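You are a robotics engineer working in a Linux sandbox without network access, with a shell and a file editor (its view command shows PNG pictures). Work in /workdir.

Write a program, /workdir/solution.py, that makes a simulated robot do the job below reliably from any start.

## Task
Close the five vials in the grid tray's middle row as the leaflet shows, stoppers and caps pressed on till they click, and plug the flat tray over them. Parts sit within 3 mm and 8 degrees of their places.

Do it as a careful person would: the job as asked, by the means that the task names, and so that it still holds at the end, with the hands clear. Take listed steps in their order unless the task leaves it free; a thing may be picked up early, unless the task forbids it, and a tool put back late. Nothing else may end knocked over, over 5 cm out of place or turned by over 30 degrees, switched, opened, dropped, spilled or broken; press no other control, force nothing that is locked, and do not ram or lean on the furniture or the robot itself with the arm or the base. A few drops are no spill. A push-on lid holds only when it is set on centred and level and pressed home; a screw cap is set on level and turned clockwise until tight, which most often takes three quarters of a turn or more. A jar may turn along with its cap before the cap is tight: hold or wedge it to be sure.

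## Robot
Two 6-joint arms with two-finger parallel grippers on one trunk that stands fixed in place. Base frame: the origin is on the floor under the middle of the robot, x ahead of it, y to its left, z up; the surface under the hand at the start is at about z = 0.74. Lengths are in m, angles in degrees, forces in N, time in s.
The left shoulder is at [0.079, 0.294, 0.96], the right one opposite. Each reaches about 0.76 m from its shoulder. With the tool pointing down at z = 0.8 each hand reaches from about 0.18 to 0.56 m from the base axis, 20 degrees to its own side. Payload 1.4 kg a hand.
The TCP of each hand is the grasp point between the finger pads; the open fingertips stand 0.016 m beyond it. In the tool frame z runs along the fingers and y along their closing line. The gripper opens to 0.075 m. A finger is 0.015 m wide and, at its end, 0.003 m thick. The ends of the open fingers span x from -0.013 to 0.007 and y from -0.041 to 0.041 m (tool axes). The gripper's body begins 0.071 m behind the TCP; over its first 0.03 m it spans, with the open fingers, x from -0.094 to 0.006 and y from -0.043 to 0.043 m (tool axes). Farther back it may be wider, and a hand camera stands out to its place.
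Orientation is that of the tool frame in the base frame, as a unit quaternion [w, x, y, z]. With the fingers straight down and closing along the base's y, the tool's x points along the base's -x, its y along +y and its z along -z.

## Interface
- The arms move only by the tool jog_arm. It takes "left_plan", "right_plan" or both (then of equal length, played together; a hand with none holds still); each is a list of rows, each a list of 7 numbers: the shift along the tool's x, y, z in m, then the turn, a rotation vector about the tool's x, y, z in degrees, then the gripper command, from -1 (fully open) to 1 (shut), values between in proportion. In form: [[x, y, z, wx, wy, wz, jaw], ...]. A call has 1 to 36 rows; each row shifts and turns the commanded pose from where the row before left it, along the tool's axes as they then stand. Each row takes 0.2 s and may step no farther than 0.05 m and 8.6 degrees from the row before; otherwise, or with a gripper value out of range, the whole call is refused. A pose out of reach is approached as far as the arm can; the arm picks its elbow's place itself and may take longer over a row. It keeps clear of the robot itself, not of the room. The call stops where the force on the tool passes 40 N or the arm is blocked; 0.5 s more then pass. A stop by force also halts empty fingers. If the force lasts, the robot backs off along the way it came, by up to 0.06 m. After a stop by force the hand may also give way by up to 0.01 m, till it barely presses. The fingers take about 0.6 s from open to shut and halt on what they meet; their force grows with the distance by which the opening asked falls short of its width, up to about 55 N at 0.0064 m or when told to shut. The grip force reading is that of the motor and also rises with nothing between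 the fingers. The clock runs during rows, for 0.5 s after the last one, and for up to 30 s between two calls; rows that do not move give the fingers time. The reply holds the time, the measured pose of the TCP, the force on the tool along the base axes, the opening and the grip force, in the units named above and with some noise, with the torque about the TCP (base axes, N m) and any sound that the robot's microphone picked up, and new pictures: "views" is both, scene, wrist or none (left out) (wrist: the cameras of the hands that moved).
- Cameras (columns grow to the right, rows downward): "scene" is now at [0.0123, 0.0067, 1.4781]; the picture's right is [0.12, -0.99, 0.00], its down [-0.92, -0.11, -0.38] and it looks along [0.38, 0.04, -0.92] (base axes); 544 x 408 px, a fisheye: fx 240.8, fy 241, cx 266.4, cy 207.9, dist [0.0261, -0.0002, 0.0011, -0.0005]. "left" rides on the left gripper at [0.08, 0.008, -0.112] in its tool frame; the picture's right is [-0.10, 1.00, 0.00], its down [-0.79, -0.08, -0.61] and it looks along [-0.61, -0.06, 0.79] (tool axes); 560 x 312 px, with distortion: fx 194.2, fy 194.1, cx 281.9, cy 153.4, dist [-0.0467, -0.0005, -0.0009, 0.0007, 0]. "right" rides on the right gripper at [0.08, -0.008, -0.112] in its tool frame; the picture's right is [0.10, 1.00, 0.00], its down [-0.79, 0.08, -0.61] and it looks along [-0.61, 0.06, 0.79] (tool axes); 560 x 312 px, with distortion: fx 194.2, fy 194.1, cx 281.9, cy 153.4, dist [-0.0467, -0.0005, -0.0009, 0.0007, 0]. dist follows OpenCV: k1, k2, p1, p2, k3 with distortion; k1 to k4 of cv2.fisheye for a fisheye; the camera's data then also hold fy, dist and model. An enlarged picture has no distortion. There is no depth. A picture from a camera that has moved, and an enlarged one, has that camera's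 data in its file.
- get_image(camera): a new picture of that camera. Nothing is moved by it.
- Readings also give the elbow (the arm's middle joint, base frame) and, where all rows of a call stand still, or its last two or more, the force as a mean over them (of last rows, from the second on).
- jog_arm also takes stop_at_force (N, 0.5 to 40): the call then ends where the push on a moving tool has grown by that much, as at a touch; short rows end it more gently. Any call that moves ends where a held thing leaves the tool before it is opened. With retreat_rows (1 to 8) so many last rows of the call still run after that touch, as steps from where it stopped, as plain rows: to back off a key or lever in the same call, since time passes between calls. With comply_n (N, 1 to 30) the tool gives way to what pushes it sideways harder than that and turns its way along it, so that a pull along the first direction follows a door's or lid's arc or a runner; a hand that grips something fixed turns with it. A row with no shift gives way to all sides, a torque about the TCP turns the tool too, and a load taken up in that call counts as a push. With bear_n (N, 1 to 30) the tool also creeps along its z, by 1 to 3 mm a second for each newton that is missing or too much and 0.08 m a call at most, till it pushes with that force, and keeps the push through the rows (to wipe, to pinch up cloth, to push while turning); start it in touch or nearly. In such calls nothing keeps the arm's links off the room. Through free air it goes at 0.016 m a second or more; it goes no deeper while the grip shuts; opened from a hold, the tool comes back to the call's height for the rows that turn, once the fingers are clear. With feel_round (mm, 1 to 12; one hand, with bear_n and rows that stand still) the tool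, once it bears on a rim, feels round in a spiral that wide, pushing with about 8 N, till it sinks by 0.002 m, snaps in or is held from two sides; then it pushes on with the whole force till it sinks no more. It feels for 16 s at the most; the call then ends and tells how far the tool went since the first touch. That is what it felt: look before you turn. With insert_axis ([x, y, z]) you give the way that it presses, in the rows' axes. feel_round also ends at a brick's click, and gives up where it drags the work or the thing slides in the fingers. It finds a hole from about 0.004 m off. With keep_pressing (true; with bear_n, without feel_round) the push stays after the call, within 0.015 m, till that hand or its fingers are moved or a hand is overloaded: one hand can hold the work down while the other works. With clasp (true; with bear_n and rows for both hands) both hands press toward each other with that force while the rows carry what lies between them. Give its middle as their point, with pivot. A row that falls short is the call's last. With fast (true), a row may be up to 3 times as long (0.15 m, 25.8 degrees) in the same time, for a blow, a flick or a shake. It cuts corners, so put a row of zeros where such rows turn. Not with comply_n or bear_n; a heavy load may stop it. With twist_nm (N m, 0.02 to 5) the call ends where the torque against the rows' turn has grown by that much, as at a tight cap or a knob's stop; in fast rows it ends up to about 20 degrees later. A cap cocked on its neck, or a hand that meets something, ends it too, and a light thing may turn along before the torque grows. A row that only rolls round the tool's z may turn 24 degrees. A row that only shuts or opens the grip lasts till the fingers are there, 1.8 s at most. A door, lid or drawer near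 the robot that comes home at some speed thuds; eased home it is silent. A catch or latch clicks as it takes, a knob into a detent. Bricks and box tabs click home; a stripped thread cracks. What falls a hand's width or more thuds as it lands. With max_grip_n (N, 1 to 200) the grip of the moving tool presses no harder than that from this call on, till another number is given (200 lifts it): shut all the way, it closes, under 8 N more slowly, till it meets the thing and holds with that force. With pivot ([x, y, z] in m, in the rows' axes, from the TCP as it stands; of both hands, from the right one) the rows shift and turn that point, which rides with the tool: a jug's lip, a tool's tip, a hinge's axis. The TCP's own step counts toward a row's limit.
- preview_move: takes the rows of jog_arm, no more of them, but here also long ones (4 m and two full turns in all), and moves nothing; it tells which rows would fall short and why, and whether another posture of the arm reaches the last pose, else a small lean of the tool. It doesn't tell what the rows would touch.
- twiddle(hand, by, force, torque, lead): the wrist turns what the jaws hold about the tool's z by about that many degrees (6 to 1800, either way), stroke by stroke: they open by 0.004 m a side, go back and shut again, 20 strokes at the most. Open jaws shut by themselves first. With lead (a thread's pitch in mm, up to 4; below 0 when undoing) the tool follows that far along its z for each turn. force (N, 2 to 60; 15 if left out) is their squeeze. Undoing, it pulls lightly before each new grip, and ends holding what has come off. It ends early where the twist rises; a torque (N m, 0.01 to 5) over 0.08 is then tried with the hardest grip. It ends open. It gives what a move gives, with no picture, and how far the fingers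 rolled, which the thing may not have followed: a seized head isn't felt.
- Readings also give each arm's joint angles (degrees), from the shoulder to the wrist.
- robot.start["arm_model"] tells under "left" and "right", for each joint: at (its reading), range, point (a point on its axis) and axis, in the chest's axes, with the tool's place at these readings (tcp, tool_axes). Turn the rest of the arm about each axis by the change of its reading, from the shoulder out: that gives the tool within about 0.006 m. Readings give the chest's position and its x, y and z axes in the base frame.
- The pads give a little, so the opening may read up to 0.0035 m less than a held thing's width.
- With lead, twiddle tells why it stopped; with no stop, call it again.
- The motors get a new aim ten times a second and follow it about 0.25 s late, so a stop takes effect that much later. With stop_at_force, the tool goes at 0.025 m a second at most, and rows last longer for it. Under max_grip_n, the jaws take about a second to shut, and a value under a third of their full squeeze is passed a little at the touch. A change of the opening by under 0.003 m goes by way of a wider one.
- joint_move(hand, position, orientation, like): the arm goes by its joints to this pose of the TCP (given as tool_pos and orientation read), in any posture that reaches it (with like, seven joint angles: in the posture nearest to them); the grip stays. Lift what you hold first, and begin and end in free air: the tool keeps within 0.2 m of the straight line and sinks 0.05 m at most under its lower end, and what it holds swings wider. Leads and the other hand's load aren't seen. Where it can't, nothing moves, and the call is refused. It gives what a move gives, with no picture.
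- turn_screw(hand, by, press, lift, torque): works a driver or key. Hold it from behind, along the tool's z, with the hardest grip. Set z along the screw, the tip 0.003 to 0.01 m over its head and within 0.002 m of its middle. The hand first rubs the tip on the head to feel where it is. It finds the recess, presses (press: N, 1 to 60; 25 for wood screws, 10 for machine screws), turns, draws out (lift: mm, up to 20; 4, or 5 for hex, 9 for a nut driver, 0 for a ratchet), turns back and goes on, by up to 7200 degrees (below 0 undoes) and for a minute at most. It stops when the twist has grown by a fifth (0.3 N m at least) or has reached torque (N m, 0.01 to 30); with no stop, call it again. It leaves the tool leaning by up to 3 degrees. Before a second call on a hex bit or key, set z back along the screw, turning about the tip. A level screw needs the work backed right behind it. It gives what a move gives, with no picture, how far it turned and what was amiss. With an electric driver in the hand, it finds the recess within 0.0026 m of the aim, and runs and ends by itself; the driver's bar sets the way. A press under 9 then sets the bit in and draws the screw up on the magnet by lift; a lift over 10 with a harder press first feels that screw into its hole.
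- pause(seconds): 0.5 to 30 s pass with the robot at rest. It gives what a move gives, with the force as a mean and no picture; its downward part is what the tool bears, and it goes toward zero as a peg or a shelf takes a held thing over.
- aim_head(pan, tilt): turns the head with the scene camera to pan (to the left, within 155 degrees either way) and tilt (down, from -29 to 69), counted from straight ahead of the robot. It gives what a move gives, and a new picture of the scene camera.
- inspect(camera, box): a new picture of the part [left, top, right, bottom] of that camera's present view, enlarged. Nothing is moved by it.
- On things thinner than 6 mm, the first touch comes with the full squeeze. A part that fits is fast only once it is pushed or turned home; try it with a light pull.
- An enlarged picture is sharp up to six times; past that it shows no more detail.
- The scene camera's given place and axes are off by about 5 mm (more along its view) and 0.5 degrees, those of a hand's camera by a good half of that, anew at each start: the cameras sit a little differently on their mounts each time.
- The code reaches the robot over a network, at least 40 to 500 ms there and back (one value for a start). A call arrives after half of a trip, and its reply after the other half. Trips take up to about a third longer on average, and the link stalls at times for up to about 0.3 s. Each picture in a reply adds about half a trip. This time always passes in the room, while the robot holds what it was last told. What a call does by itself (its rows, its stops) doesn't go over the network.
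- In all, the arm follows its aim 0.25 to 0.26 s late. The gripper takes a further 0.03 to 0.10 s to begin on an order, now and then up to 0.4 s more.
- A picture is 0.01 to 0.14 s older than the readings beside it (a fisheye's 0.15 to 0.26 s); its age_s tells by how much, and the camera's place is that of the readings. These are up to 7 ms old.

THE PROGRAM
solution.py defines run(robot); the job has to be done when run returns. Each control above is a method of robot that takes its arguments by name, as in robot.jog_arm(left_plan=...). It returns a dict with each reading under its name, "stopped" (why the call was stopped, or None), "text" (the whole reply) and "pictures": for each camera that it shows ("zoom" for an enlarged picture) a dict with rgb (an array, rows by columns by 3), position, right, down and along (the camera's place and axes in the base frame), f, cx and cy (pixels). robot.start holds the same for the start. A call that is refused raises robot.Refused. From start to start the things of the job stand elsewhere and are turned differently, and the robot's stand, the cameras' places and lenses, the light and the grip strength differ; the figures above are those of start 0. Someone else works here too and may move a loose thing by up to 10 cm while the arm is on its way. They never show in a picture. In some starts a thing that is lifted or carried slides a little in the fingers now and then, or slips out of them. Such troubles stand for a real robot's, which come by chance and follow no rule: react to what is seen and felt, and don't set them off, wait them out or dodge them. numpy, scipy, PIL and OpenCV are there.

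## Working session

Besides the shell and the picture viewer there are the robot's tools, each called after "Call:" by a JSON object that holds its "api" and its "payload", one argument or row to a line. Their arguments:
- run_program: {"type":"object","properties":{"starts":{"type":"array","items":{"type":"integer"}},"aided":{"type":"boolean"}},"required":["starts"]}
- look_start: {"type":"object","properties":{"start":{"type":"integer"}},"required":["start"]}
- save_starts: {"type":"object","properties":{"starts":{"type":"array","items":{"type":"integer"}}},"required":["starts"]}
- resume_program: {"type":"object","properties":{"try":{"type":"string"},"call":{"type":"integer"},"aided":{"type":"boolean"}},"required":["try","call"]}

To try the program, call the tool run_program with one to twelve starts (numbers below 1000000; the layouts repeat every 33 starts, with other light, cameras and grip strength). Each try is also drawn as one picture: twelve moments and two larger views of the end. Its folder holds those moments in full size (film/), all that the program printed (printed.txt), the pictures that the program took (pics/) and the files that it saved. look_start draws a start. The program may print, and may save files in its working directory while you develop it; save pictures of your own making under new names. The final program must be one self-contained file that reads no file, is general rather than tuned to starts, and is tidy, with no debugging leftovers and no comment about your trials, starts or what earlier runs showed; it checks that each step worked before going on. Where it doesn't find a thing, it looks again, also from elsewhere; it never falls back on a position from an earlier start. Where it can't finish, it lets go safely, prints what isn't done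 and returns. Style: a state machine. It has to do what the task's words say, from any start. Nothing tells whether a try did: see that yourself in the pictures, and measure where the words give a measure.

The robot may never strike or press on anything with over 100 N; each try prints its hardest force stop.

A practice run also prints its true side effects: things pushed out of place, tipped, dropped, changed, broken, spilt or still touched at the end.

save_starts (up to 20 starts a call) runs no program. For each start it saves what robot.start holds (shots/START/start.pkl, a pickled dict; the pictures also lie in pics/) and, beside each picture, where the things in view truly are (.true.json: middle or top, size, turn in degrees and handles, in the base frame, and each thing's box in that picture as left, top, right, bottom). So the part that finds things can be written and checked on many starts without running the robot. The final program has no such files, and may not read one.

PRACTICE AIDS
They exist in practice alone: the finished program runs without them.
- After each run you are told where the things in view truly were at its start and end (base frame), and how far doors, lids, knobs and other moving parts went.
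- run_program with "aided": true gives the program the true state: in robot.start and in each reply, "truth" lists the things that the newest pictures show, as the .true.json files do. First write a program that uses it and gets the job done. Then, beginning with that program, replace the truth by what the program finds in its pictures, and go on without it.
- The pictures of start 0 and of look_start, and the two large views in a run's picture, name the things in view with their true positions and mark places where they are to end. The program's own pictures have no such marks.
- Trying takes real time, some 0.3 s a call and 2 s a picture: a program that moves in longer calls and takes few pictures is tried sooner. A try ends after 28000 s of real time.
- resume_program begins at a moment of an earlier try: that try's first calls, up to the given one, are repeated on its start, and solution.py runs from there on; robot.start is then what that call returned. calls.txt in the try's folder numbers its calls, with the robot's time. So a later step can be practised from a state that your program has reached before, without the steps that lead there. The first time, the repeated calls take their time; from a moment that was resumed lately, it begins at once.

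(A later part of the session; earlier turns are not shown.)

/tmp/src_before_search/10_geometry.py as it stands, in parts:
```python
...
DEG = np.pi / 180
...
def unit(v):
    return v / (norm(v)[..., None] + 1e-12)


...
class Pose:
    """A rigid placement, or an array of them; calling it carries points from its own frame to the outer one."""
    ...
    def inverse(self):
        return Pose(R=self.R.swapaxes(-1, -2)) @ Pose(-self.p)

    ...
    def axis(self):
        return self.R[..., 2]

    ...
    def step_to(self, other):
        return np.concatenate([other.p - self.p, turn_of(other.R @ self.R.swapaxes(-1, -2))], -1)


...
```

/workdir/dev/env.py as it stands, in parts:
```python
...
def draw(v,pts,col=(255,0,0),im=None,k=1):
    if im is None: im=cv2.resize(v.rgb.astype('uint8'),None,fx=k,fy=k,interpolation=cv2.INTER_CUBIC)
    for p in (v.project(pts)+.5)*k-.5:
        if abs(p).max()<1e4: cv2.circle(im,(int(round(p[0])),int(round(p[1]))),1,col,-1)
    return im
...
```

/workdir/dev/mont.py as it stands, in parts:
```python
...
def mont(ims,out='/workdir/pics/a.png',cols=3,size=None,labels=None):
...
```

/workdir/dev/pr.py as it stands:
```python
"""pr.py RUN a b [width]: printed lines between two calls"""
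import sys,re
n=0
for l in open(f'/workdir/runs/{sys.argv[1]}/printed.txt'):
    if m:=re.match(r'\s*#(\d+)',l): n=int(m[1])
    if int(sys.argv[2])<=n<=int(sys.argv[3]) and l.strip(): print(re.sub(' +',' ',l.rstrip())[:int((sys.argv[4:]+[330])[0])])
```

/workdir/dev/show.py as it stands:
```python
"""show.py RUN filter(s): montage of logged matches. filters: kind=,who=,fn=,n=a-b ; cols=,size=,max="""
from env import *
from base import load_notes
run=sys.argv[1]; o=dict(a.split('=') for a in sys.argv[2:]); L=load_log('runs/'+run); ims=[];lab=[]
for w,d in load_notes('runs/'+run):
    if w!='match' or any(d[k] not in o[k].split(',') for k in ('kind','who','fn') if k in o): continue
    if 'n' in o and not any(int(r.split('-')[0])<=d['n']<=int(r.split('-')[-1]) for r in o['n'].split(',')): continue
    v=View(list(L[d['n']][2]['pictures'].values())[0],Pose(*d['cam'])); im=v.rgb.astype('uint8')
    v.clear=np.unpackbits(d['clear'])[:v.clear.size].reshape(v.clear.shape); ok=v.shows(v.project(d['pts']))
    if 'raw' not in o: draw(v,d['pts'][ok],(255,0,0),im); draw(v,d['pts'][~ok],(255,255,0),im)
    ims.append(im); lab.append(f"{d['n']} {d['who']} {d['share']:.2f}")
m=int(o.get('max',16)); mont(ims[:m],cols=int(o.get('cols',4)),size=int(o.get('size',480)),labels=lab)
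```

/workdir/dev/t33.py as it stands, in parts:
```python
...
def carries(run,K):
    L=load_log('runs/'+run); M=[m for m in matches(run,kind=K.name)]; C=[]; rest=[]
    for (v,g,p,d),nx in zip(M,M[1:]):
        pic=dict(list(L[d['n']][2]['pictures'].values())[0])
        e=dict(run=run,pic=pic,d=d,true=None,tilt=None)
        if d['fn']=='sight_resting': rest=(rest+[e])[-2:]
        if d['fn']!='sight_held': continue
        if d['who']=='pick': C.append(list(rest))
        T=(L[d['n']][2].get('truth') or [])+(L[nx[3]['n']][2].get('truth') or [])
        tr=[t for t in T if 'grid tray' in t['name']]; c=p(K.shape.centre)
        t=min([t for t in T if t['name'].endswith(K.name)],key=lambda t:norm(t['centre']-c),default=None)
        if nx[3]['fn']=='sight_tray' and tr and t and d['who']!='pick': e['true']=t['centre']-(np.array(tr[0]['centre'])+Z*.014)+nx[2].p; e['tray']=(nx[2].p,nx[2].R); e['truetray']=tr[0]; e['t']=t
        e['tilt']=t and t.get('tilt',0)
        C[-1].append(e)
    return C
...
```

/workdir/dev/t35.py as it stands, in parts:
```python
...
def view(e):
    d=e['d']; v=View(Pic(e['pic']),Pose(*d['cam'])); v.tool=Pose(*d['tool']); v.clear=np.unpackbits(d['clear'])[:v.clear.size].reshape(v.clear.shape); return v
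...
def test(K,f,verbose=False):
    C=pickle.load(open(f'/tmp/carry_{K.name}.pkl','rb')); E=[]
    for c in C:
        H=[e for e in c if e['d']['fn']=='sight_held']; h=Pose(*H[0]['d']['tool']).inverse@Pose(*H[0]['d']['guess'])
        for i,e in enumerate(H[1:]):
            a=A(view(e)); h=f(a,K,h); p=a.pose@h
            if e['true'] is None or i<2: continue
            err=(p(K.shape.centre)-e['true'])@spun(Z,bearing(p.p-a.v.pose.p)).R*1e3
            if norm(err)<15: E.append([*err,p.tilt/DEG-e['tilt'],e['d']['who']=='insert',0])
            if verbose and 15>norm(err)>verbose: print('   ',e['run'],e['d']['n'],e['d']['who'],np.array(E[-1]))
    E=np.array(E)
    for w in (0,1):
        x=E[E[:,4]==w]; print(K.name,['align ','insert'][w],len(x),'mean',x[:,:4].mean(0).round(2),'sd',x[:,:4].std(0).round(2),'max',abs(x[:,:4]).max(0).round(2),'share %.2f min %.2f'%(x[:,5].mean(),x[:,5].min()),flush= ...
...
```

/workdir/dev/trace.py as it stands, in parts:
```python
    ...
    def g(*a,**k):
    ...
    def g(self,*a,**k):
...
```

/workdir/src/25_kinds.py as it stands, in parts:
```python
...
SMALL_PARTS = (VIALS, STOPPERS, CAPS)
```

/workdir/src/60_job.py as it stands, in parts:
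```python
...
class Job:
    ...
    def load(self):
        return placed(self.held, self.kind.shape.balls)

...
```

```bash
cd /workdir/dev; export OMP_NUM_THREADS=1 OPENBLAS_NUM_THREADS=1; python3 pr.py 035_start48 800 1040 400 | grep -v " tray \[" | tail -52;  python3 pr.py 035_start48 1040 1900 200 | grep "plan"
```

```text
 #898 held [ 0.2 0.3 -0.1] [-0.1 -0. 0. ] tilt 0.3 0.94 99
 #902 held [-0.1 -0.1 0. ] [-0.1 0. 0. ] tilt 0.0 0.84 88
#903 t=1118 INSERT cap [2 3 3 3 3]
 lower (-0.5 0.9 14.7|1) (-0.4 0.7 12.1|2) (-0.2 0.1 10.7|2) (0.5 -0.3 10.4|3) (1.2 -0.6 8.9|3) (2.0 -1.1 8.6|5) (3.4 -0.8 8.1|4) (2.6 0.4 4.6|1) (1.0 0.4 2.0|0) (0.7 0.5 1.2|3) (0.7 -0.5 0.9|4) (1.5 -0.5 0.4|5) turn 1.7 w 24.6
 #916 held [-1.1 -2. 0.6] [-7.8 5.2 0. ] tilt 7.7 0.97 94
#918 t=1129 ALIGN cap [2 3 3 3 3]
 #920 held [-0.6 -0.8 -0.1] [-0.2 -0.2 0. ] tilt 1.8 0.86 83
 #924 held [ 0.1 0. -0.1] [-0.8 0.3 0. ] tilt 1.0 0.97 95
#925 t=1134 INSERT cap [2 3 3 3 3]
 lower (0.6 -0.8 17.6|1) (1.9 -0.6 18.5|2) (1.1 -0.6 16.8|2) (0.1 -0.8 15.5|3) (-0.2 -0.0 13.7|3) (0.0 0.1 12.2|5) (-0.1 0.2 11.4|9) P(-0.7 0.6 10.5|16) turn 0.4 w 24.6
 #934 held [-0.1 -0. -0. ] [-0.2 -0. 0. ] tilt 0.9 0.95 93
#936 t=1142 ALIGN cap [2 3 3 3 3]
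 #938 held [ 0. -0.1 -0. ] [-0.1 0. 0. ] tilt 0.7 0.93 91
 #942 held [-0. -0. -0.] [-0.1 0. 0. ] tilt 0.1 0.96 94
#943 t=1146 INSERT cap [2 3 3 3 3]
 lower (0.5 0.1 16.5|4) (0.5 -0.6 16.3|8) P(-0.1 -0.1 16.0|14) turn 0.5 w 24.6
 #947 held [-0.1 -0.1 -0. ] [-0.1 0.1 0. ] tilt 0.3 0.94 92
#949 t=1151 ALIGN cap [2 3 3 3 3]
 #951 held [0. 0.1 0. ] [ 0.1 -0.1 -0. ] tilt 0.4 0.96 94
 #959 held [0. 0.1 0. ] [ 0.1 -0.1 -0. ] tilt 0.4 0.92 90
#960 t=1158 INSERT cap [2 3 3 3 3]
 lower (-0.9 -0.2 14.4|10) P(-1.5 -0.5 12.8|13) turn 0.5 w 24.6
 #963 held [-0.1 -0. -0. ] [-0.1 0.1 0. ] tilt 1.0 0.92 90
#965 t=1162 ALIGN cap [2 3 3 3 3]
 #967 held [0.1 0.1 0. ] [ 0.1 -0.1 -0. ] tilt 0.1 0.98 96
 #973 held [ 0. -0.1 -0. ] [0. 0. 0.] tilt 0.1 0.94 92
#974 t=1168 INSERT cap [2 3 3 3 3]
 lower (0.2 0.4 15.4|2) (0.6 0.4 14.5|6) (0.4 0.3 14.0|10) P(0.2 -0.1 13.1|12) P(-0.8 -1.3 11.3|18) turn 0.7 w 24.6
 #980 held [0. 0.1 0. ] [ 0.2 -0.1 -0. ] tilt 0.4 0.94 92
#982 t=1174 ALIGN cap [2 3 3 3 3]
 #984 held [-0.1 -0.2 -0. ] [-0.2 0.1 0. ] tilt 0.3 0.94 92
 #993 held [0. 0.1 0. ] [ 0.1 -0.1 -0. ] tilt 0.3 0.94 92
#994 t=1183 INSERT cap [2 3 3 3 3]
 lower (0.8 0.3 15.6|4) (1.2 -0.0 16.0|6) (0.8 -0.4 15.7|9) P(0.7 -0.1 15.3|15) turn 0.9 w 24.6
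 #999 held [ 0. 0. -0.] [-0.1 0. 0. ] tilt 0.5 0.95 93
#1001 t=1189 ALIGN cap [2 3 3 3 3]
 #1003 held [0. 0. 0.] [-0. 0. -0.] tilt 0.9 0.95 93
 #1008 held [-0. -0.1 -0. ] [-0.1 0.1 0. ] tilt 0.6 0.92 90
#1009 t=1194 INSERT cap [2 3 3 3 3]
 lower (-1.4 1.0 15.0|4) (-1.2 1.1 13.5|8) P(-1.7 1.0 11.5|11) P(-2.0 -0.3 9.1|17) turn 2.1 w 24.6
 #1014 held [-0.1 -0. 0. ] [ 0. -0. -0.] tilt 1.7 0.91 88
#1016 t=1199 ALIGN cap [2 3 3 3 3]
 #1018 held [0.1 0.1 0. ] [ 0. -0. -0.] tilt 0.9 0.95 92
 #1027 held [ 0.1 -0. 0. ] [0. 0. 0.] tilt 0.3 0.95 93
#1028 t=1208 INSERT cap [2 3 3 3 3]
 lower (0.2 -0.6 16.3|7) (0.6 0.0 16.0|8) P(0.3 -0.9 15.2|12) P(-0.1 -1.6 14.4|16) turn 1.2 w 24.6
 #1033 held [0. 0.1 0. ] [ 0.1 -0. -0. ] tilt 0.8 0.95 93
#1035 t=1214 ALIGN cap [2 3 3 3 3]
 #1037 held [-0.1 -0.2 -0.1] [-0.2 0.2 0. ] tilt 0.5 0.92 90
align: the cap does not go home
#1038 t=1215 RECOVER cap [2 3 3 3 3]
#1040 t=1218 SURVEY cap [2 3 3 3 3]
 plan right seat table cost 5.2 part [591.2 48.6 793.7] tilt 0 slant 61 [-8.9 0.1 17. ] [ 29. 55. -7. -20. 16. -8.] [ 43. 56. -5. 53. -23. -62.]
 plan right seat 0 cost 6.0 part [ 400.6 -137.6 753.9] tilt 91 slant 70 [-10.5 0. 15.6] [ 42. 45. 12. 33. -20. -65.] [ 29. 56. 1. -39. 17. -7.]
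 plan right seat table cost 15.1 part [591.1 49.7 793.7] tilt 0 slant 79 [-12.4 0. 13.2] [ 18. 80. -49. 7. 76. -40.] [ 47. 40. 15. 37. -8. -79.]
 plan right seat 0 cost 6.1 part [358.5 -92.2 752.6] tilt 90 slant 65 [-9.9 0. 16.5] [ 53. 47. 10. 41. -21. -72.] [ 29. 55. -3. -29. 16. -8.]
 plan right seat 0 cost 18.0 part [590.6 49. 793.7] tilt 0 slant 50 [-7.1 -0.5 16.1] [ 28. 60. -26. 7. 22. -19.] [ 28. 60. -26. 7. 22. -19.]
 plan right seat table cost 16.7 part [591.5 48.7 793.7] tilt 0 slant 61 [-6.9 -1.9 14.5] [ 32. 55. -6. -22. 5. -2.] [ 2. 38. 32. 25. 32. 77.]
 plan right seat 0 cost 6.3 part [ 339.1 -147.8 753.3] tilt 91 slant 70 [-10.5 0. 15.6] [ 7. 40. 22. 40. 23. 81.] [ 29. 56. 1. -38. 18. -7.]
 plan right seat table cost 17.4 part [592.2 50. 793.7] tilt 0 slant 84 [-10.6 0.1 11.5] [ 17. 80. -42. -16. 78. -26.] [37. 39. 17. 25. 11. 78.]
 plan right seat 0 cost 6.7 part [326.2 3.5 752.6] tilt 90 slant 60 [-9.2 0. 17.3] [27. 50. 7. 34. 35. 66.] [ 32. 55. -7. -20. 5. -3.]
 plan right seat table cost 4.9 part [ 579.1 -155.5 742.8] tilt 0 slant 35 [-5.7 0. 67.5] [16. 46. -7. 15. -5. 9.] [ 19. 51. -16. 20. -8. 15.]
 plan left seat 2 cost 1.7 part [ 589.4 -124.7 743.1] tilt 0 slant 55 [-36.9 0. 65.3] [-48. 70. -44. 17. 36. -29.] [ -1. 60. -32. 50. -56. 83.]
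```

```bash
cd /workdir/dev; export OMP_NUM_THREADS=1 OPENBLAS_NUM_THREADS=1; python3 pr.py 035_start48 868 903 300; python3 pr.py 035_start48 1040 1830 300 | grep -E "lower|plan" | cut -c1-210 | awk 'NR<=4 || NR>26'; python3 show.py 035_start48 n=894-950 who=align,insert,carry fn=sight_held cols=4 size=400 max=8
```

```text
 #868 seated [ 0.6 -0. -0.3] [ 0.3 0.2 -0. ] tilt 0.1 0.93 139
#868 t=1068 SURVEY cap [2 3 3 3 3]
 seen [0, 0, 1, 1] tray [584. 136.7 768. ] 94.3
#877 t=1078 CHOOSE cap [2 3 3 3 3]
 plan right seat 0 cost 5.0 part [650.6 -65. 740. ] tilt 0 slant 50 [-7.6 0. 18.8] [ 28. 75. -45. 20. -32. 34.] [ 28. 60. -26. 7. 23. -19.]
#877 t=1078 PICK cap [2 3 3 3 3]
 #880 any [-2.4 -1.5 -0.7] [-0.2 0.3 0. ] tilt 0.4 1.0 149
 #885 resting [-0.4 1.4 -0.6] [-0.1 0.1 0. ] tilt 0.5 0.91 135
#893 t=1108 CARRY cap [2 3 3 3 3]
 #895 held [1. 1.2 2.4] [ 0.1 -0. -0. ] tilt 0.7 0.93 97
 #896 tray [-1.7 1.4 -1.3] [ 0.1 -0. 0.3] tilt 0.1 0.99 136
#896 t=1114 ALIGN cap [2 3 3 3 3]
 #898 held [ 0.2 0.3 -0.1] [-0.1 -0. 0. ] tilt 0.3 0.94 99
 #899 tray [ 0.4 -0.2 -0. ] [-0. -0. -0.1] tilt 0.1 0.95 138
 #902 held [-0.1 -0.1 0. ] [-0.1 0. 0. ] tilt 0.0 0.84 88
 #903 tray [ 0.6 -0.5 0.7] [ 0. 0. -0.1] tilt 0.1 0.98 145
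#903 t=1118 INSERT cap [2 3 3 3 3]
 lower (-0.5 0.9 14.7|1) (-0.4 0.7 12.1|2) (-0.2 0.1 10.7|2) (0.5 -0.3 10.4|3) (1.2 -0.6 8.9|3) (2.0 -1.1 8.6|5) (3.4 -0.8 8.1|4) (2.6 0.4 4.6|1) (1.0 0.4 2.0|0) (0.7 0.5 1.2|3) (0.7 -0.5 0.9|4) (1.5 -0.5 0.4|5) turn 1.7 w 24.6
 plan right seat table cost 5.2 part [591.2 48.6 793.7] tilt 0 slant 61 [-8.9 0.1 17. ] [ 29. 55. -7. -20. 16. -8.] [ 43. 56. -5. 53. -23. -62.]
 lower (0.0 -0.6 12.6|3) (-0.3 -0.3 9.7|3) (-0.6 -0.2 8.6|2) (-0.0 0.2 6.8|3) (-0.0 0.5 4.4|2) (0.5 0.5 2.5|3) (-0.2 0.6 1.6|3) (-0.7 1.0 1.4|5) (-1.3 0.9 0.9|8) turn 1.3 w 24.6
 plan right seat 0 cost 6.0 part [ 400.6 -137.6 753.9] tilt 91 slant 70 [-10.5 0. 15.6] [ 42. 45. 12. 33. -20. -65.] [ 29. 56. 1. -39. 17. -7.]
 lower (0.3 0.4 15.2|3) (-0.3 -0.5 13.0|4) (0.4 0.7 10.9|4) (1.1 -0.5 10.6|4) (2.1 -0.7 11.2|4) (2.0 -0.9 10.8|4) (1.9 -0.9 10.5|5) (1.9 -0.4 10.3|6) (1.6 -0.9 10.3|6) (1.6 -0.6 10.1|6) (2.1 -0.6 9.5|6) (1.7 -0
 lower (-0.1 0.7 12.7|4) (-0.8 0.6 10.4|3) (0.2 0.5 10.3|5) (0.8 -0.9 10.4|5) (1.9 -0.3 10.5|7) (2.0 -0.8 10.6|4) (2.0 -0.9 10.5|5) (2.2 -0.6 10.4|7) turn 1.7 w 24.4
 lower (-0.6 0.5 15.4|2) (0.3 0.7 15.9|3) (1.0 0.7 15.9|3) (0.6 0.2 13.3|2) (0.2 -0.3 11.3|3) (0.6 0.2 9.9|3) (1.2 -0.4 9.5|4) (1.7 -0.6 9.5|4) (2.1 -0.5 9.4|5) (2.3 -1.0 9.2|5) (2.7 -1.0 9.0|7) P(2.7 -0.6 8.1|
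 lower (0.9 0.6 16.4|1) (1.4 0.6 16.7|2) (0.9 0.0 15.7|4) (0.4 -0.4 14.1|3) (-0.1 -0.6 11.8|4) (0.3 -0.0 9.9|4) (2.1 -0.5 10.2|5) (2.3 -0.7 10.1|4) (2.4 -1.1 9.9|3) (2.7 -0.9 9.9|4) (2.9 -1.0 9.8|5) (2.8 -1.2 9
 lower (0.7 -1.8 18.2|-0) (-0.4 -0.4 15.9|1) (-0.6 -0.4 15.3|3) (-1.1 0.4 12.4|3) (-0.3 0.1 10.6|3) (1.4 -0.1 10.6|4) (1.5 -0.1 10.3|4) (2.6 -1.3 10.3|4) (3.5 -1.1 10.3|4) (3.6 -0.9 10.2|5) (3.9 -1.0 9.9|5) (4.
 lower P(2.7 -1.9 19.9|3) P(2.0 -0.5 19.0|3) P(1.1 -0.2 16.6|3) P(0.4 -0.1 14.3|3) P(0.2 -0.3 11.6|4) P(0.3 -0.6 10.2|3) P(0.3 -0.0 9.4|3) P(0.7 0.3 9.1|5) P(1.3 -0.7 9.0|5) P(1.9 -1.0 8.9|6) P(2.2 0.3 9.2|3) P
 lower P(0.9 -1.0 17.8|4) P(1.3 -0.9 17.2|3) P(1.2 -0.1 16.1|4) P(-0.2 -0.3 13.6|2) P(-0.4 0.8 9.5|4) P(-0.7 0.2 7.2|4) P(0.6 -0.2 5.4|4) P(1.0 -0.1 4.4|3) P(1.1 -1.0 4.3|5) P(0.9 -1.3 4.0|8) P(1.0 0.1 3.5|6) P
 lower P(0.0 1.8 -0.1|14) P(-1.1 0.1 -1.6|22) turn 0.3 w 24.4
 lower P(0.3 -0.7 16.9|-2) P(0.4 -0.2 16.4|1) P(0.9 -0.7 16.5|4) P(0.6 -0.7 15.2|2) P(-0.4 -0.2 11.6|3) P(-0.2 0.2 9.5|4) P(0.4 0.7 9.3|4) P(1.1 -0.6 9.1|5) P(1.4 0.1 9.0|4) P(1.3 -0.5 9.2|4) P(1.5 -0.9 8.6|6) 
 lower P(-0.9 0.1 -4.9|16) P(-2.2 0.7 -10.8|26) turn 2.4 w 24.4
 lower (0.2 0.2 16.8|-2) (0.3 0.1 16.6|2) (0.1 -0.6 15.8|2) (0.2 0.3 13.8|3) (-0.9 0.5 10.3|3) (-0.4 -0.6 9.1|5) (0.2 -0.8 9.1|4) (1.5 -0.5 9.3|6) (1.8 -0.7 9.3|6) (2.0 -0.5 9.3|6) (3.0 -0.5 9.4|6) (2.7 -0.6 9.
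 plan right seat table cost 17.4 part [592.2 50. 793.7] tilt 0 slant 84 [-10.6 0.1 11.5] [ 17. 80. -42. -16. 78. -26.] [37. 39. 17. 25. 11. 78.]
 lower (-0.7 0.3 10.8|3) (-0.6 -0.1 8.4|3) (-0.0 0.2 6.6|3) (-0.6 0.4 4.4|2) (-0.0 0.4 3.4|2) (0.3 -0.1 0.7|3) (-0.5 -0.2 -0.3|4) (-0.9 0.2 -0.6|7) turn 0.4 w 24.4
 plan right seat 0 cost 6.7 part [326.2 3.5 752.6] tilt 90 slant 60 [-9.2 0. 17.3] [27. 50. 7. 34. 35. 66.] [ 32. 55. -7. -20. 5. -3.]
 lower (0.1 -0.5 16.8|3) (-0.5 -0.4 14.8|4) (-0.6 0.2 10.3|2) (-0.3 0.0 9.6|3) (-0.7 -0.0 5.9|2) (-0.4 -0.7 3.8|2) (-0.1 -0.2 2.8|3) (0.3 -0.3 1.3|3) (1.7 -1.5 1.5|4) (2.1 -1.0 1.3|4) (2.4 -0.7 1.1|4) (2.8 -0.4
 lower P(-0.2 0.5 -0.4|7) P(-0.2 0.8 -1.8|10) P(1.8 0.5 -3.6|11 snap) turn 0.6 w 24.7
 plan right seat table cost 4.9 part [ 579.1 -155.5 742.8] tilt 0 slant 35 [-5.7 0. 67.5] [16. 46. -7. 15. -5. 9.] [ 19. 51. -16. 20. -8. 15.]
```

View /workdir/pics/a.png

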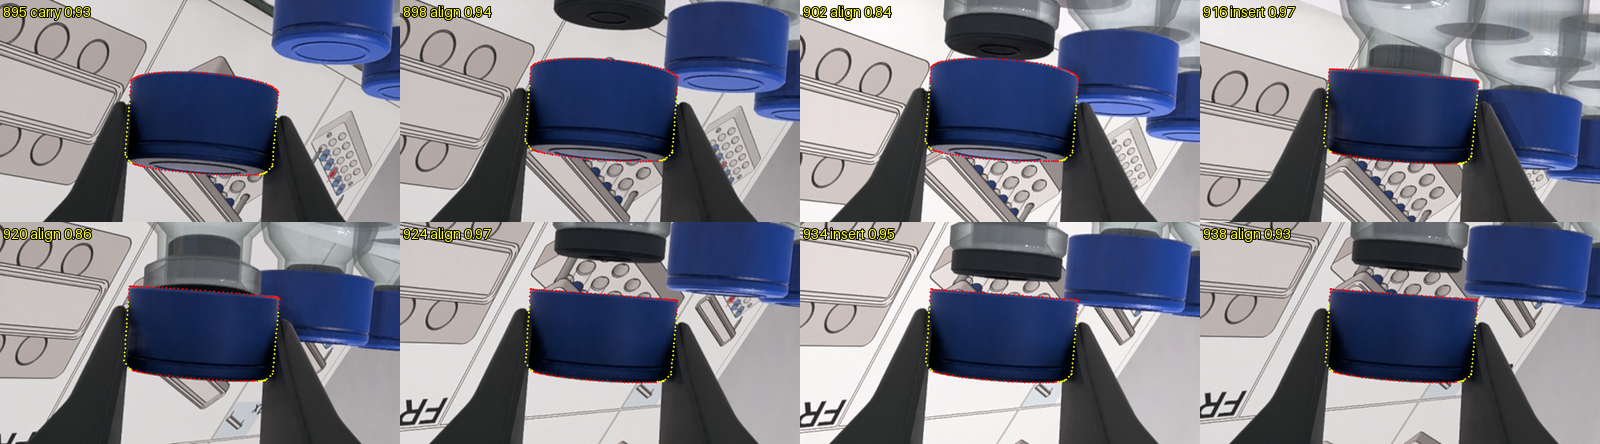

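```bash
cd /workdir/dev; export OMP_NUM_THREADS=1 OPENBLAS_NUM_THREADS=1; cat stats.py; sed -i "s/if d\['who'\]=='pick': C.append(list(rest))/if d['who']=='set_down': continue\n        if d['who']=='carry': C.append(list(rest))/; s/ and d\['who'\]!='pick'//" t33.py; time python3 t33.py $(ls ../runs | grep -E "^(031|035)_")
```

```text
"""first-attempt success of inserts by kind / slant"""
import sys,re,glob,numpy as np
R=[]
for run in sorted(r for p in sys.argv[1:] for r in glob.glob('../runs/'+p+'_*')):
    T=open(run+'/printed.txt').read()
    for blk in re.split(r'(?m)^(?=   plan )',T)[1:]:
        ins=re.findall(r'(?m)^#(\d+) t=\d+ INSERT (\w+)',blk)
        p=re.search(r'plan (\w)\w+ seat (\S+) cost (\S+).*slant (\d+) \[.*?\] \[.*?\] \[(.*?)\]',blk)
        if not ins or not p: continue
        q=np.array(p[5].split(),float); R.append((run[8:],ins[0][0],ins[0][1],p[1],p[2],int(p[4]),q,len(ins)-(('snap ignored' in blk) and len(ins)>1)))
for k in ('vial','stopper','cap'):
    print(k,*['%d-%d: %d/%d'%(a,b,sum(r[7]>1 for r in S),len(S)) for a,b in ((0,20),(21,30),(31,40),(41,45),(46,50),(51,180)) if (S:=[r for r in R if r[2]==k and a<=r[5]<=b])])
    print('  |roll|',*['%d-%d: %d/%d'%(a,b,sum(r[7]>1 for r in S),len(S)) for a,b in ((0,15),(16,30),(31,50),(51,70),(71,180)) if (S:=[r for r in R if r[2]==k and a<=abs(r[6][5])<=b])])
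    print('  |yaw|',*['%d-%d: %d/%d'%(a,b,sum(r[7]>1 for r in S),len(S)) for a,b in ((0,8),(9,16),(17,24),(25,32),(33,180)) if (S:=[r for r in R if r[2]==k and a<=abs(r[6][4])<=b])])
    print('  elbow',*['%d-%d: %d/%d'%(a,b,sum(r[7]>1 for r in S),len(S)) for a,b in ((-90,-40),(-39,-30),(-29,-20),(-19,0),(1,180)) if (S:=[r for r in R if r[2]==k and a<=r[6][2]<=b])])
for r in R:
    if r[7]>2 or r[2]=='cover' and r[7]>1: print(*r)
vial 120
stopper 119
cap 124
real	0m33.754s
user	0m28.720s
sys	0m3.811s
```

```bash
cd /workdir/dev; export OMP_NUM_THREADS=1 OPENBLAS_NUM_THREADS=1; python3 stats.py 029 031 032 035; sed -i 's/enumerate(H\[1:\])/enumerate(H)/' t35.py; time python3 t35.py
```

```text
vial 0-20: 0/19 21-30: 1/107 31-40: 5/44 41-45: 5/43 46-50: 4/20 51-180: 0/2
  |roll| 0-15: 12/118 16-30: 3/59 31-50: 0/44 51-70: 0/10 71-180: 0/4
  |yaw| 0-8: 12/110 9-16: 0/51 17-24: 3/56 25-32: 0/9 33-180: 0/9
  elbow -90--40: 0/5 -39--30: 2/37 -29--20: 9/85 -19-0: 3/90 1-180: 1/18
stopper 21-30: 6/93 31-40: 10/90 41-45: 3/31 46-50: 3/19 51-180: 0/1
  |roll| 0-15: 1/10 16-30: 5/46 31-50: 11/100 51-70: 5/76 71-180: 0/2
  |yaw| 0-8: 0/6 9-16: 1/14 17-24: 13/112 25-32: 7/98 33-180: 1/4
  elbow -90--40: 0/4 -39--30: 13/101 -29--20: 6/87 -19-0: 0/34 1-180: 3/8
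cap 21-30: 8/97 31-40: 7/77 41-45: 5/36 46-50: 2/21 51-180: 8/11
  |roll| 0-15: 4/10 16-30: 6/40 31-50: 13/107 51-70: 6/81 71-180: 1/4
  |yaw| 0-8: 0/2 9-16: 0/10 17-24: 15/105 25-32: 9/110 33-180: 6/15
  elbow -90--40: 1/11 -39--30: 8/93 -29--20: 9/83 -19-0: 4/41 1-180: 8/14
029_start1 447 stopper r 0 35 [ 14.  56. -26.  38.  25. -39.] 5
029_start16 183 vial l 2 48 [-27.  67. -34.  12.   1.  -0.] 3
029_start3 1035 cover l 2 60 [ -7.  70. -48.  52. -59.  75.] 2
029_start5 802 cap l 2 25 [-26.  45. -11.  43. -24.  60.] 8
029_start5 1078 cap l 2 40 [-21.  38.   6.  21. -35.  50.] 8
029_start5 1478 cap r 2 60 [ 53.  46.   7. -11. -45.  36.] 3
029_start5 1617 cap r 2 65 [ 54.  46.  11. -21. -48.  33.] 8
029_start5 1822 cap r 2 55 [ 37.  40.  16. -23.  18. -11.] 5
029_start5 2000 cap r 2 55 [ 29.  63. -36.  45.  54. -70.] 8
031_start36 352 stopper l 4 35 [ -9.  54. -23.  34. -26.  45.] 3
031_start36 1015 cap l 1 60 [-34.  52.  -2. -16.  30. -18.] 7
031_start36 1236 cap l 1 70 [-36.  53.   6. -36.  35. -13.] 8
031_start42 1143 cover l 2 45 [-29.  48. -12.  19. -34.  39.] 3
031_start43 331 vial l 4 50 [-26.  62. -23.   1.   2.   2.] 3
032_start22 201 vial l 2 35 [-34.  61. -29.  26.   3.  -3.] 5
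032_start30 916 cap l 2 40 [-25.  53. -21.  27. -29.  44.] 4
032_start31 475 stopper l 2 25 [-14.  25.  23.  25. -20.  55.] 4
035_start45 997 cover l 2 55 [-18.  63. -35.  32. -48.  53.] 2
035_start48 903 cap r 0 50 [ 28.  60. -26.   7.  23. -19.] 8
035_start48 1087 cap r 0 70 [ 29.  56.   1. -39.  17.  -7.] 8
035_start48 1274 cap r 0 50 [ 28.  60. -26.   7.  22. -19.] 8
035_start48 1515 cap r 0 70 [ 29.  56.   1. -38.  18.  -7.] 8
035_start66 656 stopper l 4 48 [-18.  43.   3.  13. -38.  41.] 6
035_start69 998 cover l 2 60 [ -7.  69. -47.  52. -59.  75.] 2
035_start76 612 stopper r 2 48 [ 24.  62. -30.  16. -13.  14.] 6
035_start82 647 stopper l 2 50 [-30.  66. -37.  16.  19. -16.] 3
    031_start33 346 insert [-2.01 -0.5   0.08 -0.7   1.    0.  ]
    031_start41 327 insert [-2.11  0.2   0.16  0.27  1.    0.  ]
    031_start42 151 insert [-2.36 -0.71  0.69  0.7   1.    0.  ]
    031_start43 536 insert [-1.28  1.36 -3.29 -0.69  1.    0.  ]
    035_start66 97 insert [-1.69  0.52  0.95 -0.37  1.    0.  ]
    035_start66 220 insert [-2.05  0.2   0.29  0.42  1.    0.  ]
    035_start67 322 insert [-2.41  0.23  0.3  -0.48  1.    0.  ]
    035_start69 159 insert [-2.25  0.43  0.5   0.49  1.    0.  ]
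    035_start76 104 insert [-2.41  1.2   0.5   1.07  1.    0.  ]
vial align  140 mean [-0.02  0.1  -0.06  0.07] sd [0.62 0.52 0.33 0.55] max [1.66 1.64 1.13 1.61] share 0.00 min 0.00
vial insert 130 mean [-0.88  0.1   0.24 -0.03] sd [0.7  0.5  0.46 0.6 ] max [2.41 1.4  3.29 2.53] share 0.00 min 0.00
    031_start1 415 insert [ 1.03  1.47 -1.   -0.81  1.    0.  ]
    031_start46 488 align [ 1.29 -1.73 -0.63 -0.92  0.    0.  ]
    035_start66 671 align [ 1.93 -0.7  -1.01 -0.73  0.    0.  ]
    035_start66 686 align [ 2.1  -0.14 -1.1  -0.35  0.    0.  ]
stopper align  163 mean [ 0.26  0.21 -0.4  -0.64] sd [0.64 0.59 0.49 0.84] max [2.1  1.73 1.8  3.44] share 0.00 min 0.00
stopper insert 141 mean [ 0.01  0.17 -0.18 -0.78] sd [0.58 0.62 0.43 0.65] max [1.92 1.63 1.56 3.79] share 0.00 min 0.00
    031_start36 962 insert [-1.07  2.59 -0.87  0.69  1.    0.  ]
    031_start36 966 align [-0.89  2.19 -0.48  0.67  0.    0.  ]
    031_start36 1014 align [-3.25  1.11  0.46 -0.44  0.    0.  ]
    031_start36 1022 insert [-3.61  0.91 -0.05  1.34  1.    0.  ]
    031_start36 1026 align [-3.6   0.88  0.7   1.2   0.    0.  ]
    031_start36 1031 align [-3.23  0.48  0.19 -0.92  0.    0.  ]
    031_start36 1041 insert [-2.9   1.06  0.21  1.12  1.    0.  ]
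    031_start36 1045 align [-4.31  0.93 -0.43  1.45  0.    0.  ]
    031_start36 1051 align [-2.96  0.95 -0.11  0.43  0.    0.  ]
    031_start36 1071 insert [-2.62  0.89  0.22  0.36  1.    0.  ]
    031_start36 1083 tug [-4.54  1.36  0.08 -5.07  0.    0.  ]
    031_start36 1088 align [-5.11  1.44  0.92 -5.09  0.    0.  ]
    031_start36 1095 align [-5.71  1.48 -0.06 -3.85  0.    0.  ]
    031_start36 1112 insert [-5.42  0.58 -0.3  10.27  1.    0.  ]
    031_start36 1116 align [-4.55 -1.71  1.05 -4.57  0.    0.  ]
    031_start36 1122 align [-4.74 -1.08  0.32 -5.4   0.    0.  ]
    031_start36 1138 insert [-4.36 -2.87  0.36 -5.79  1.    0.  ]
    031_start36 1142 align [-2.84 -2.55  1.08 -6.98  0.    0.  ]
    031_start36 1148 align [-2.5  -2.35  0.31 -6.44  0.    0.  ]
    031_start36 1168 align [ -1.5   -2.29  -0.27 -13.21   0.     0.  ]
    031_start36 1235 align [-2.97 -0.23 -0.11  0.44  0.    0.  ]
    031_start36 1249 align [-4.67 -2.69  0.75 -5.46  0.    0.  ]
    031_start36 1258 align [-3.56 -2.05  0.21 -4.6   0.    0.  ]
    031_start36 1276 align [-2.54 -2.15 -0.2  -4.66  0.    0.  ]
    031_start36 1281 align [-3.14 -2.31  0.46 -2.85  0.    0.  ]
    031_start36 1306 align [-2.97 -0.19  0.03  0.3   0.    0.  ]
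    031_start36 1341 align [-2.21 -0.06 -0.19 -0.75  0.    0.  ]
    031_start36 1434 align [-2.35 -0.51 -0.58  0.64  0.    0.  ]
    031_start42 980 align [-3.57 -3.15 -5.24  7.13  0.    0.  ]
    031_start42 994 insert [-3.19 -2.53 -5.64  7.51  1.    0.  ]
    031_start42 998 align [-2.15 -2.42 -5.76 -8.41  0.    0.  ]
    031_start42 1004 align [-3.78 -2.65 -5.24  4.77  0.    0.  ]
    031_start42 1017 insert [-4.49  1.85 -6.51  8.24  1.    0.  ]
    031_start49 1170 insert [-0.76  1.84 -0.67  3.91  1.    0.  ]
    035_start48 920 align [-2.51  0.03 -0.43 -2.17  0.    0.  ]
    035_start48 924 align [-2.08  0.97  0.1  -0.98  0.    0.  ]
    035_start48 938 align [-1.86  0.59  0.46 -0.27  0.    0.  ]
    035_start48 942 align [-2.16  0.73  0.31  0.12  0.    0.  ]
    035_start48 947 insert [-1.97  0.46  0.23  0.31  1.    0.  ]
    035_start48 951 align [-2.18  0.18 -0.11  0.44  0.    0.  ]
    035_start48 959 align [-2.27  0.66  0.58 -0.63  0.    0.  ]
    035_start48 967 align [-2.26  0.21  0.45  0.06  0.    0.  ]
    035_start48 973 align [-2.18  0.19 -0.35 -0.87  0.    0.  ]
    035_start48 984 align [-2.41  0.05  0.18 -0.72  0.    0.  ]
    035_start48 993 align [-2.41  0.09  0.09 -0.76  0.    0.  ]
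    035_start48 1014 insert [-2.3   0.49  0.4  -0.33  1.    0.  ]
    035_start48 1018 align [-2.49  0.22  0.12 -0.09  0.    0.  ]
    035_start48 1027 align [-2.43  0.56 -0.4   0.27  0.    0.  ]
    035_start48 1033 insert [-2.17  0.31  0.09 -0.21  1.    0.  ]
    035_start48 1086 align [-2.95 -0.29 -0.09 -0.75  0.    0.  ]
    035_start48 1273 align [-4.27  2.42  0.93 -2.51  0.    0.  ]
    035_start48 1298 align [-4.69  2.83  0.25 -4.08  0.    0.  ]
    035_start48 1300 align [-4.3   2.92  0.06 -4.88  0.    0.  ]
    035_start48 1323 align [-4.82  2.62  0.58 -3.86  0.    0.  ]
    035_start48 1332 align [-3.95  2.97  1.   -2.75  0.    0.  ]
    035_start48 1347 insert [-4.7   2.92  0.98  1.84  1.    0.  ]
    035_start48 1351 align [-4.44  2.39 -0.01 -2.88  0.    0.  ]
    035_start48 1354 align [-4.63  2.95  0.71 -3.61  0.    0.  ]
    035_start48 1366 insert [-4.35  2.1   0.43  0.77  1.    0.  ]
    035_start48 1370 align [-4.67  2.67  0.31 -4.81  0.    0.  ]
    035_start48 1374 align [-4.2   2.78  0.81 -3.91  0.    0.  ]
    035_start48 1389 insert [-3.57  2.9   1.41  1.83  1.    0.  ]
    035_start48 1393 align [-3.88  2.34  0.07 -4.44  0.    0.  ]
    035_start48 1402 align [-3.75  2.78  1.13 -3.56  0.    0.  ]
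    035_start48 1408 insert [-3.15  2.84  0.2  -3.33  1.    0.  ]
    035_start48 1412 align [-3.93  2.13 -0.04 -2.56  0.    0.  ]
    035_start48 1416 align [-4.31  2.32  0.4  -2.96  0.    0.  ]
    035_start48 1435 align [-3.51 -1.88  0.8  -6.1   0.    0.  ]
    035_start48 1442 align [-4.34 -1.77  0.48 -3.26  0.    0.  ]
    035_start48 1459 align [-3.63  1.78  1.13 -5.16  0.    0.  ]
    035_start48 1527 align [-2.65  3.19  1.7  -8.48  0.    0.  ]
    035_start48 1535 align [-3.05  3.21  1.96 -8.95  0.    0.  ]
    035_start48 1554 align [-2.54  2.44  1.57 -9.82  0.    0.  ]
    035_start48 1560 align [-2.84  2.68  1.53 -9.53  0.    0.  ]
    035_start48 1586 align [-2.23  2.2   1.58 -8.25  0.    0.  ]
    035_start48 1590 align [-1.52  2.38  2.07 -9.4   0.    0.  ]
    035_start75 886 align [-1.92  0.35  1.35 -7.3   0.    0.  ]
    035_start75 893 insert [-1.76  1.47  3.38  7.43  1.    0.  ]
    035_start76 1084 insert [ 2.33 -0.7  -0.23  0.29  1.    0.  ]
cap align  195 mean [-1.04  0.27 -0.17 -0.89] sd [1.69 1.15 0.88 2.68] max [ 5.71  3.21  5.76 13.21] share 0.00 min 0.00
cap insert 136 mean [-0.4   0.26 -0.12  0.24] sd [1.27 0.86 0.85 1.7 ] max [ 5.42  2.92  6.51 10.27] share 0.00 min 0.00
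real	3m20.833s
user	3m16.292s
sys	0m4.134s
```

```bash
cd /workdir/dev; export OMP_NUM_THREADS=1 OPENBLAS_NUM_THREADS=1; cat > t55.py <<'E'
"""t55.py kind RUN:n...: held pictures, brightened, with the logged fit"""
from t35 import *
C=pickle.load(open(f'/tmp/carry_{sys.argv[1]}.pkl','rb')); ims=[]
for a in sys.argv[2:]:
    run,n=a.split(':'); e=next(e for c in C for e in c if e['run'].endswith('start'+run) and e['d']['n']==int(n)); v=view(e)
    im=(255*(v.rgb/255)**.6).astype('uint8'); draw(v,e['d']['pts'][::2],(255,0,0),im); ims.append(im[::-1,::-1][:,80:480])
mont(ims,cols=3,size=560,labels=sys.argv[2:])
E
python3 t55.py cap 48:938 48:1086 48:1298 48:1554 42:980 36:1014
```

```text
(no output)
```

View /workdir/pics/a.png

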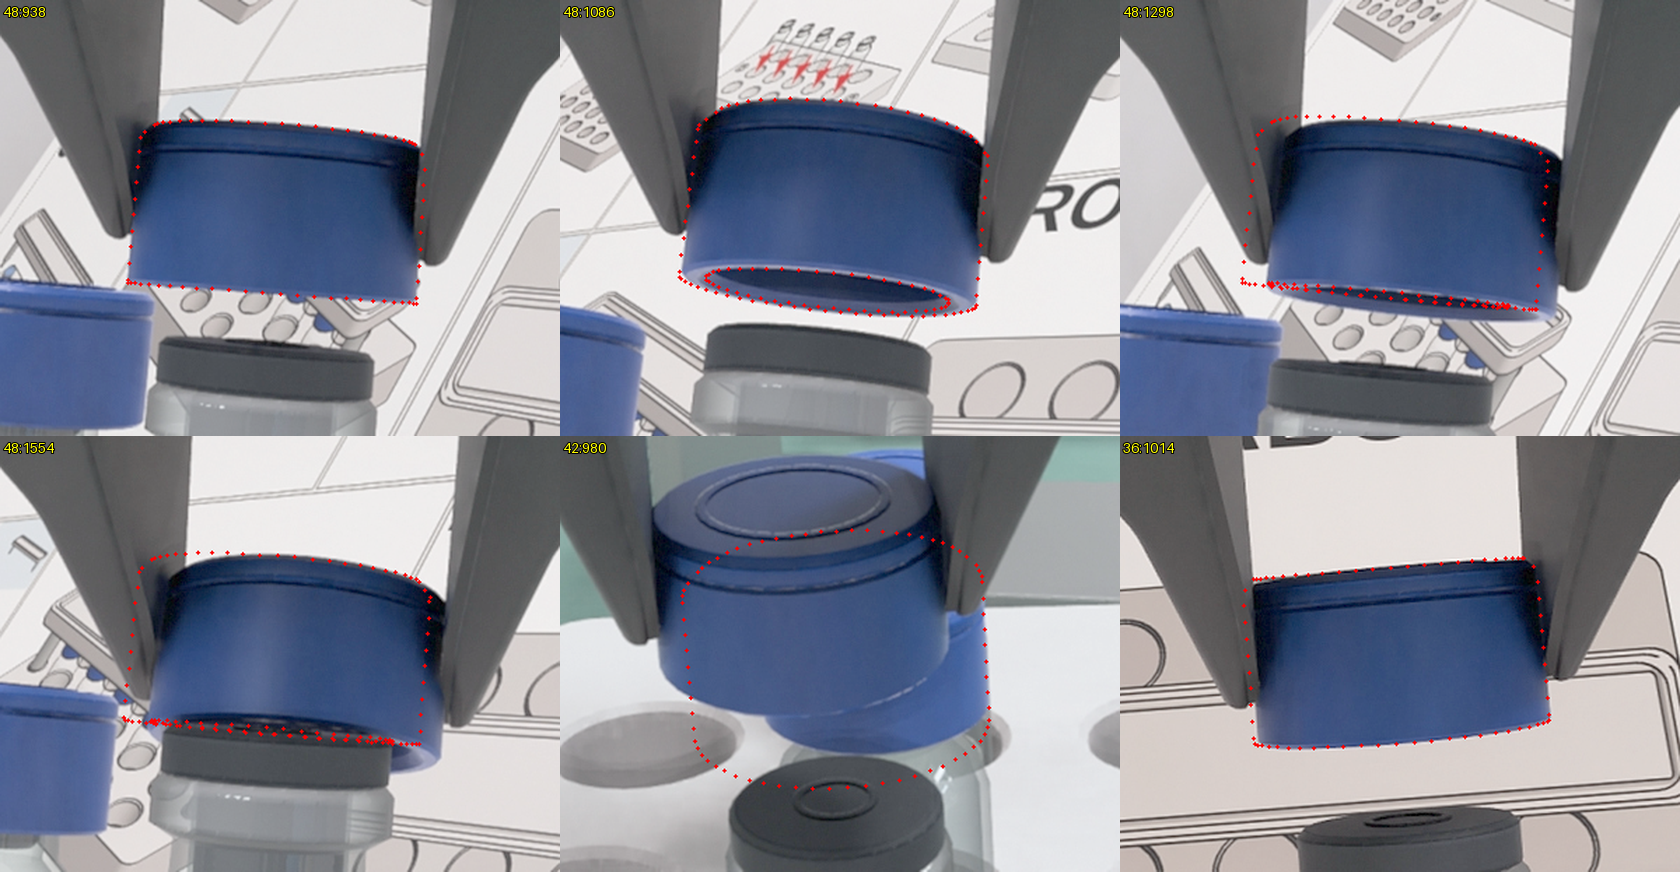

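```bash
cd /workdir/dev; export OMP_NUM_THREADS=1 OPENBLAS_NUM_THREADS=1; cat > t56.py <<'E'
from t35 import *
for K in SMALL_PARTS:
    C=pickle.load(open(f'/tmp/carry_{K.name}.pkl','rb')); R={}; J=[]; F=[]
    for c in C:
        H=[e for e in c if e['d']['fn']=='sight_held']
        h=[Pose(*e['d']['tool']).inverse@Pose(*e['d']['pose']) for e in H]; g=Pose(*H[0]['d']['tool']).inverse@Pose(*H[0]['d']['guess'])
        if len(H)<4 or H[2]['d']['share']<.7: continue
        cam=Pose(*H[0]['d']['tool']).inverse(H[0]['d']['cam'][0])
        R.setdefault((H[0]['run'][-2:],'LR'[int(cam[1]<0)]),[]).append([h[2](K.shape.centre)[1]*1e3,h[2].axis[1]/DEG])
        al=unit(g(K.shape.centre)-cam); ax=np.c_[np.cross(Y,al),Y,al]
        F.append([*(h[2](K.shape.centre)-g(K.shape.centre))@ax*1e3,g.step_to(h[2])[4]/DEG]); J.append([*(h[3](K.shape.centre)-h[2](K.shape.centre))@ax*1e3,h[2].step_to(h[3])[4]/DEG,(h[3].axis[1]-h[2].axis[1])/DEG])
    A_=np.concatenate(list(R.values())); print(K.name,'y,roll mean',A_.mean(0),'sd',A_.std(0),'max',abs(A_).max(0),'within',np.mean([np.std(v,0) for v in R.values() if len(v)>2],0))
    print('  first: mean',np.mean(F,0),'sd',np.std(F,0),'max',abs(np.array(F)).max(0)); print('  insert: sd',np.std(J,0),'max',abs(np.array(J)).max(0))
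E
python3 t56.py; sed -n '/^def darkness/,/^def whiteness/p;/^def blueness/,+2p;/^def robust_fit/,+14p' ../src/10_geometry.py
```

```text
vial y,roll mean [-0.01  0.02] sd [0.08 0.23] max [0.34 0.62] within [0.06 0.19]
  first: mean [-0.63 -0.01  0.19 -0.19] sd [0.85 0.09 0.89 0.59] max [4.89 0.32 4.15 1.78]
  insert: sd [0.1  0.06 0.48 0.48 0.08] max [0.37 0.21 1.63 2.18 0.27]
stopper y,roll mean [-0.01 -0.03] sd [0.14 0.25] max [0.57 0.85] within [0.09 0.2 ]
  first: mean [-0.85 -0.02 -0.11  0.07] sd [0.87 0.14 0.74 0.57] max [3.83 0.56 1.93 3.13]
  insert: sd [0.03 0.03 0.23 0.27 0.06] max [0.13 0.08 0.95 1.22 0.16]
cap y,roll mean [-0.   -0.02] sd [0.11 0.32] max [0.83 1.74] within [0.06 0.24]
  first: mean [-0.4  -0.01  0.84 -0.77] sd [1.05 0.09 1.1  1.38] max [ 3.69  0.36  5.38 12.13]
  insert: sd [0.16 0.29 0.37 1.4  0.07] max [1.11 2.15 2.13 9.37 0.31]
def robust_fit(residual, x, spread, scale, rounds=3):
    """Gauss-Newton with Cauchy weights and a zero-mean prior of the given spread."""
    for _ in range(rounds):
        r = residual(x)
        jacobian = np.stack([(residual(x + 1e-6 * e) - r) / 1e-6 for e in np.eye(len(x))], 1)
        weighted = jacobian.T / (scale ** 2 + r ** 2)
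        x = x - np.linalg.solve(weighted @ jacobian + np.diag(spread ** -2.0), weighted @ r + x / spread ** 2)
    return x


# ---------------------------------------------------------------- pictures

class View:
    """A picture with its lens and the pose (right, down, along) of its camera."""

def blueness(rgb):
    return (rgb[..., 2] - rgb[..., 1]) / 100

def darkness(rgb):
    return -np.sqrt(np.maximum(rgb[..., 1], 0) / 30)


def whiteness(rgb):
```

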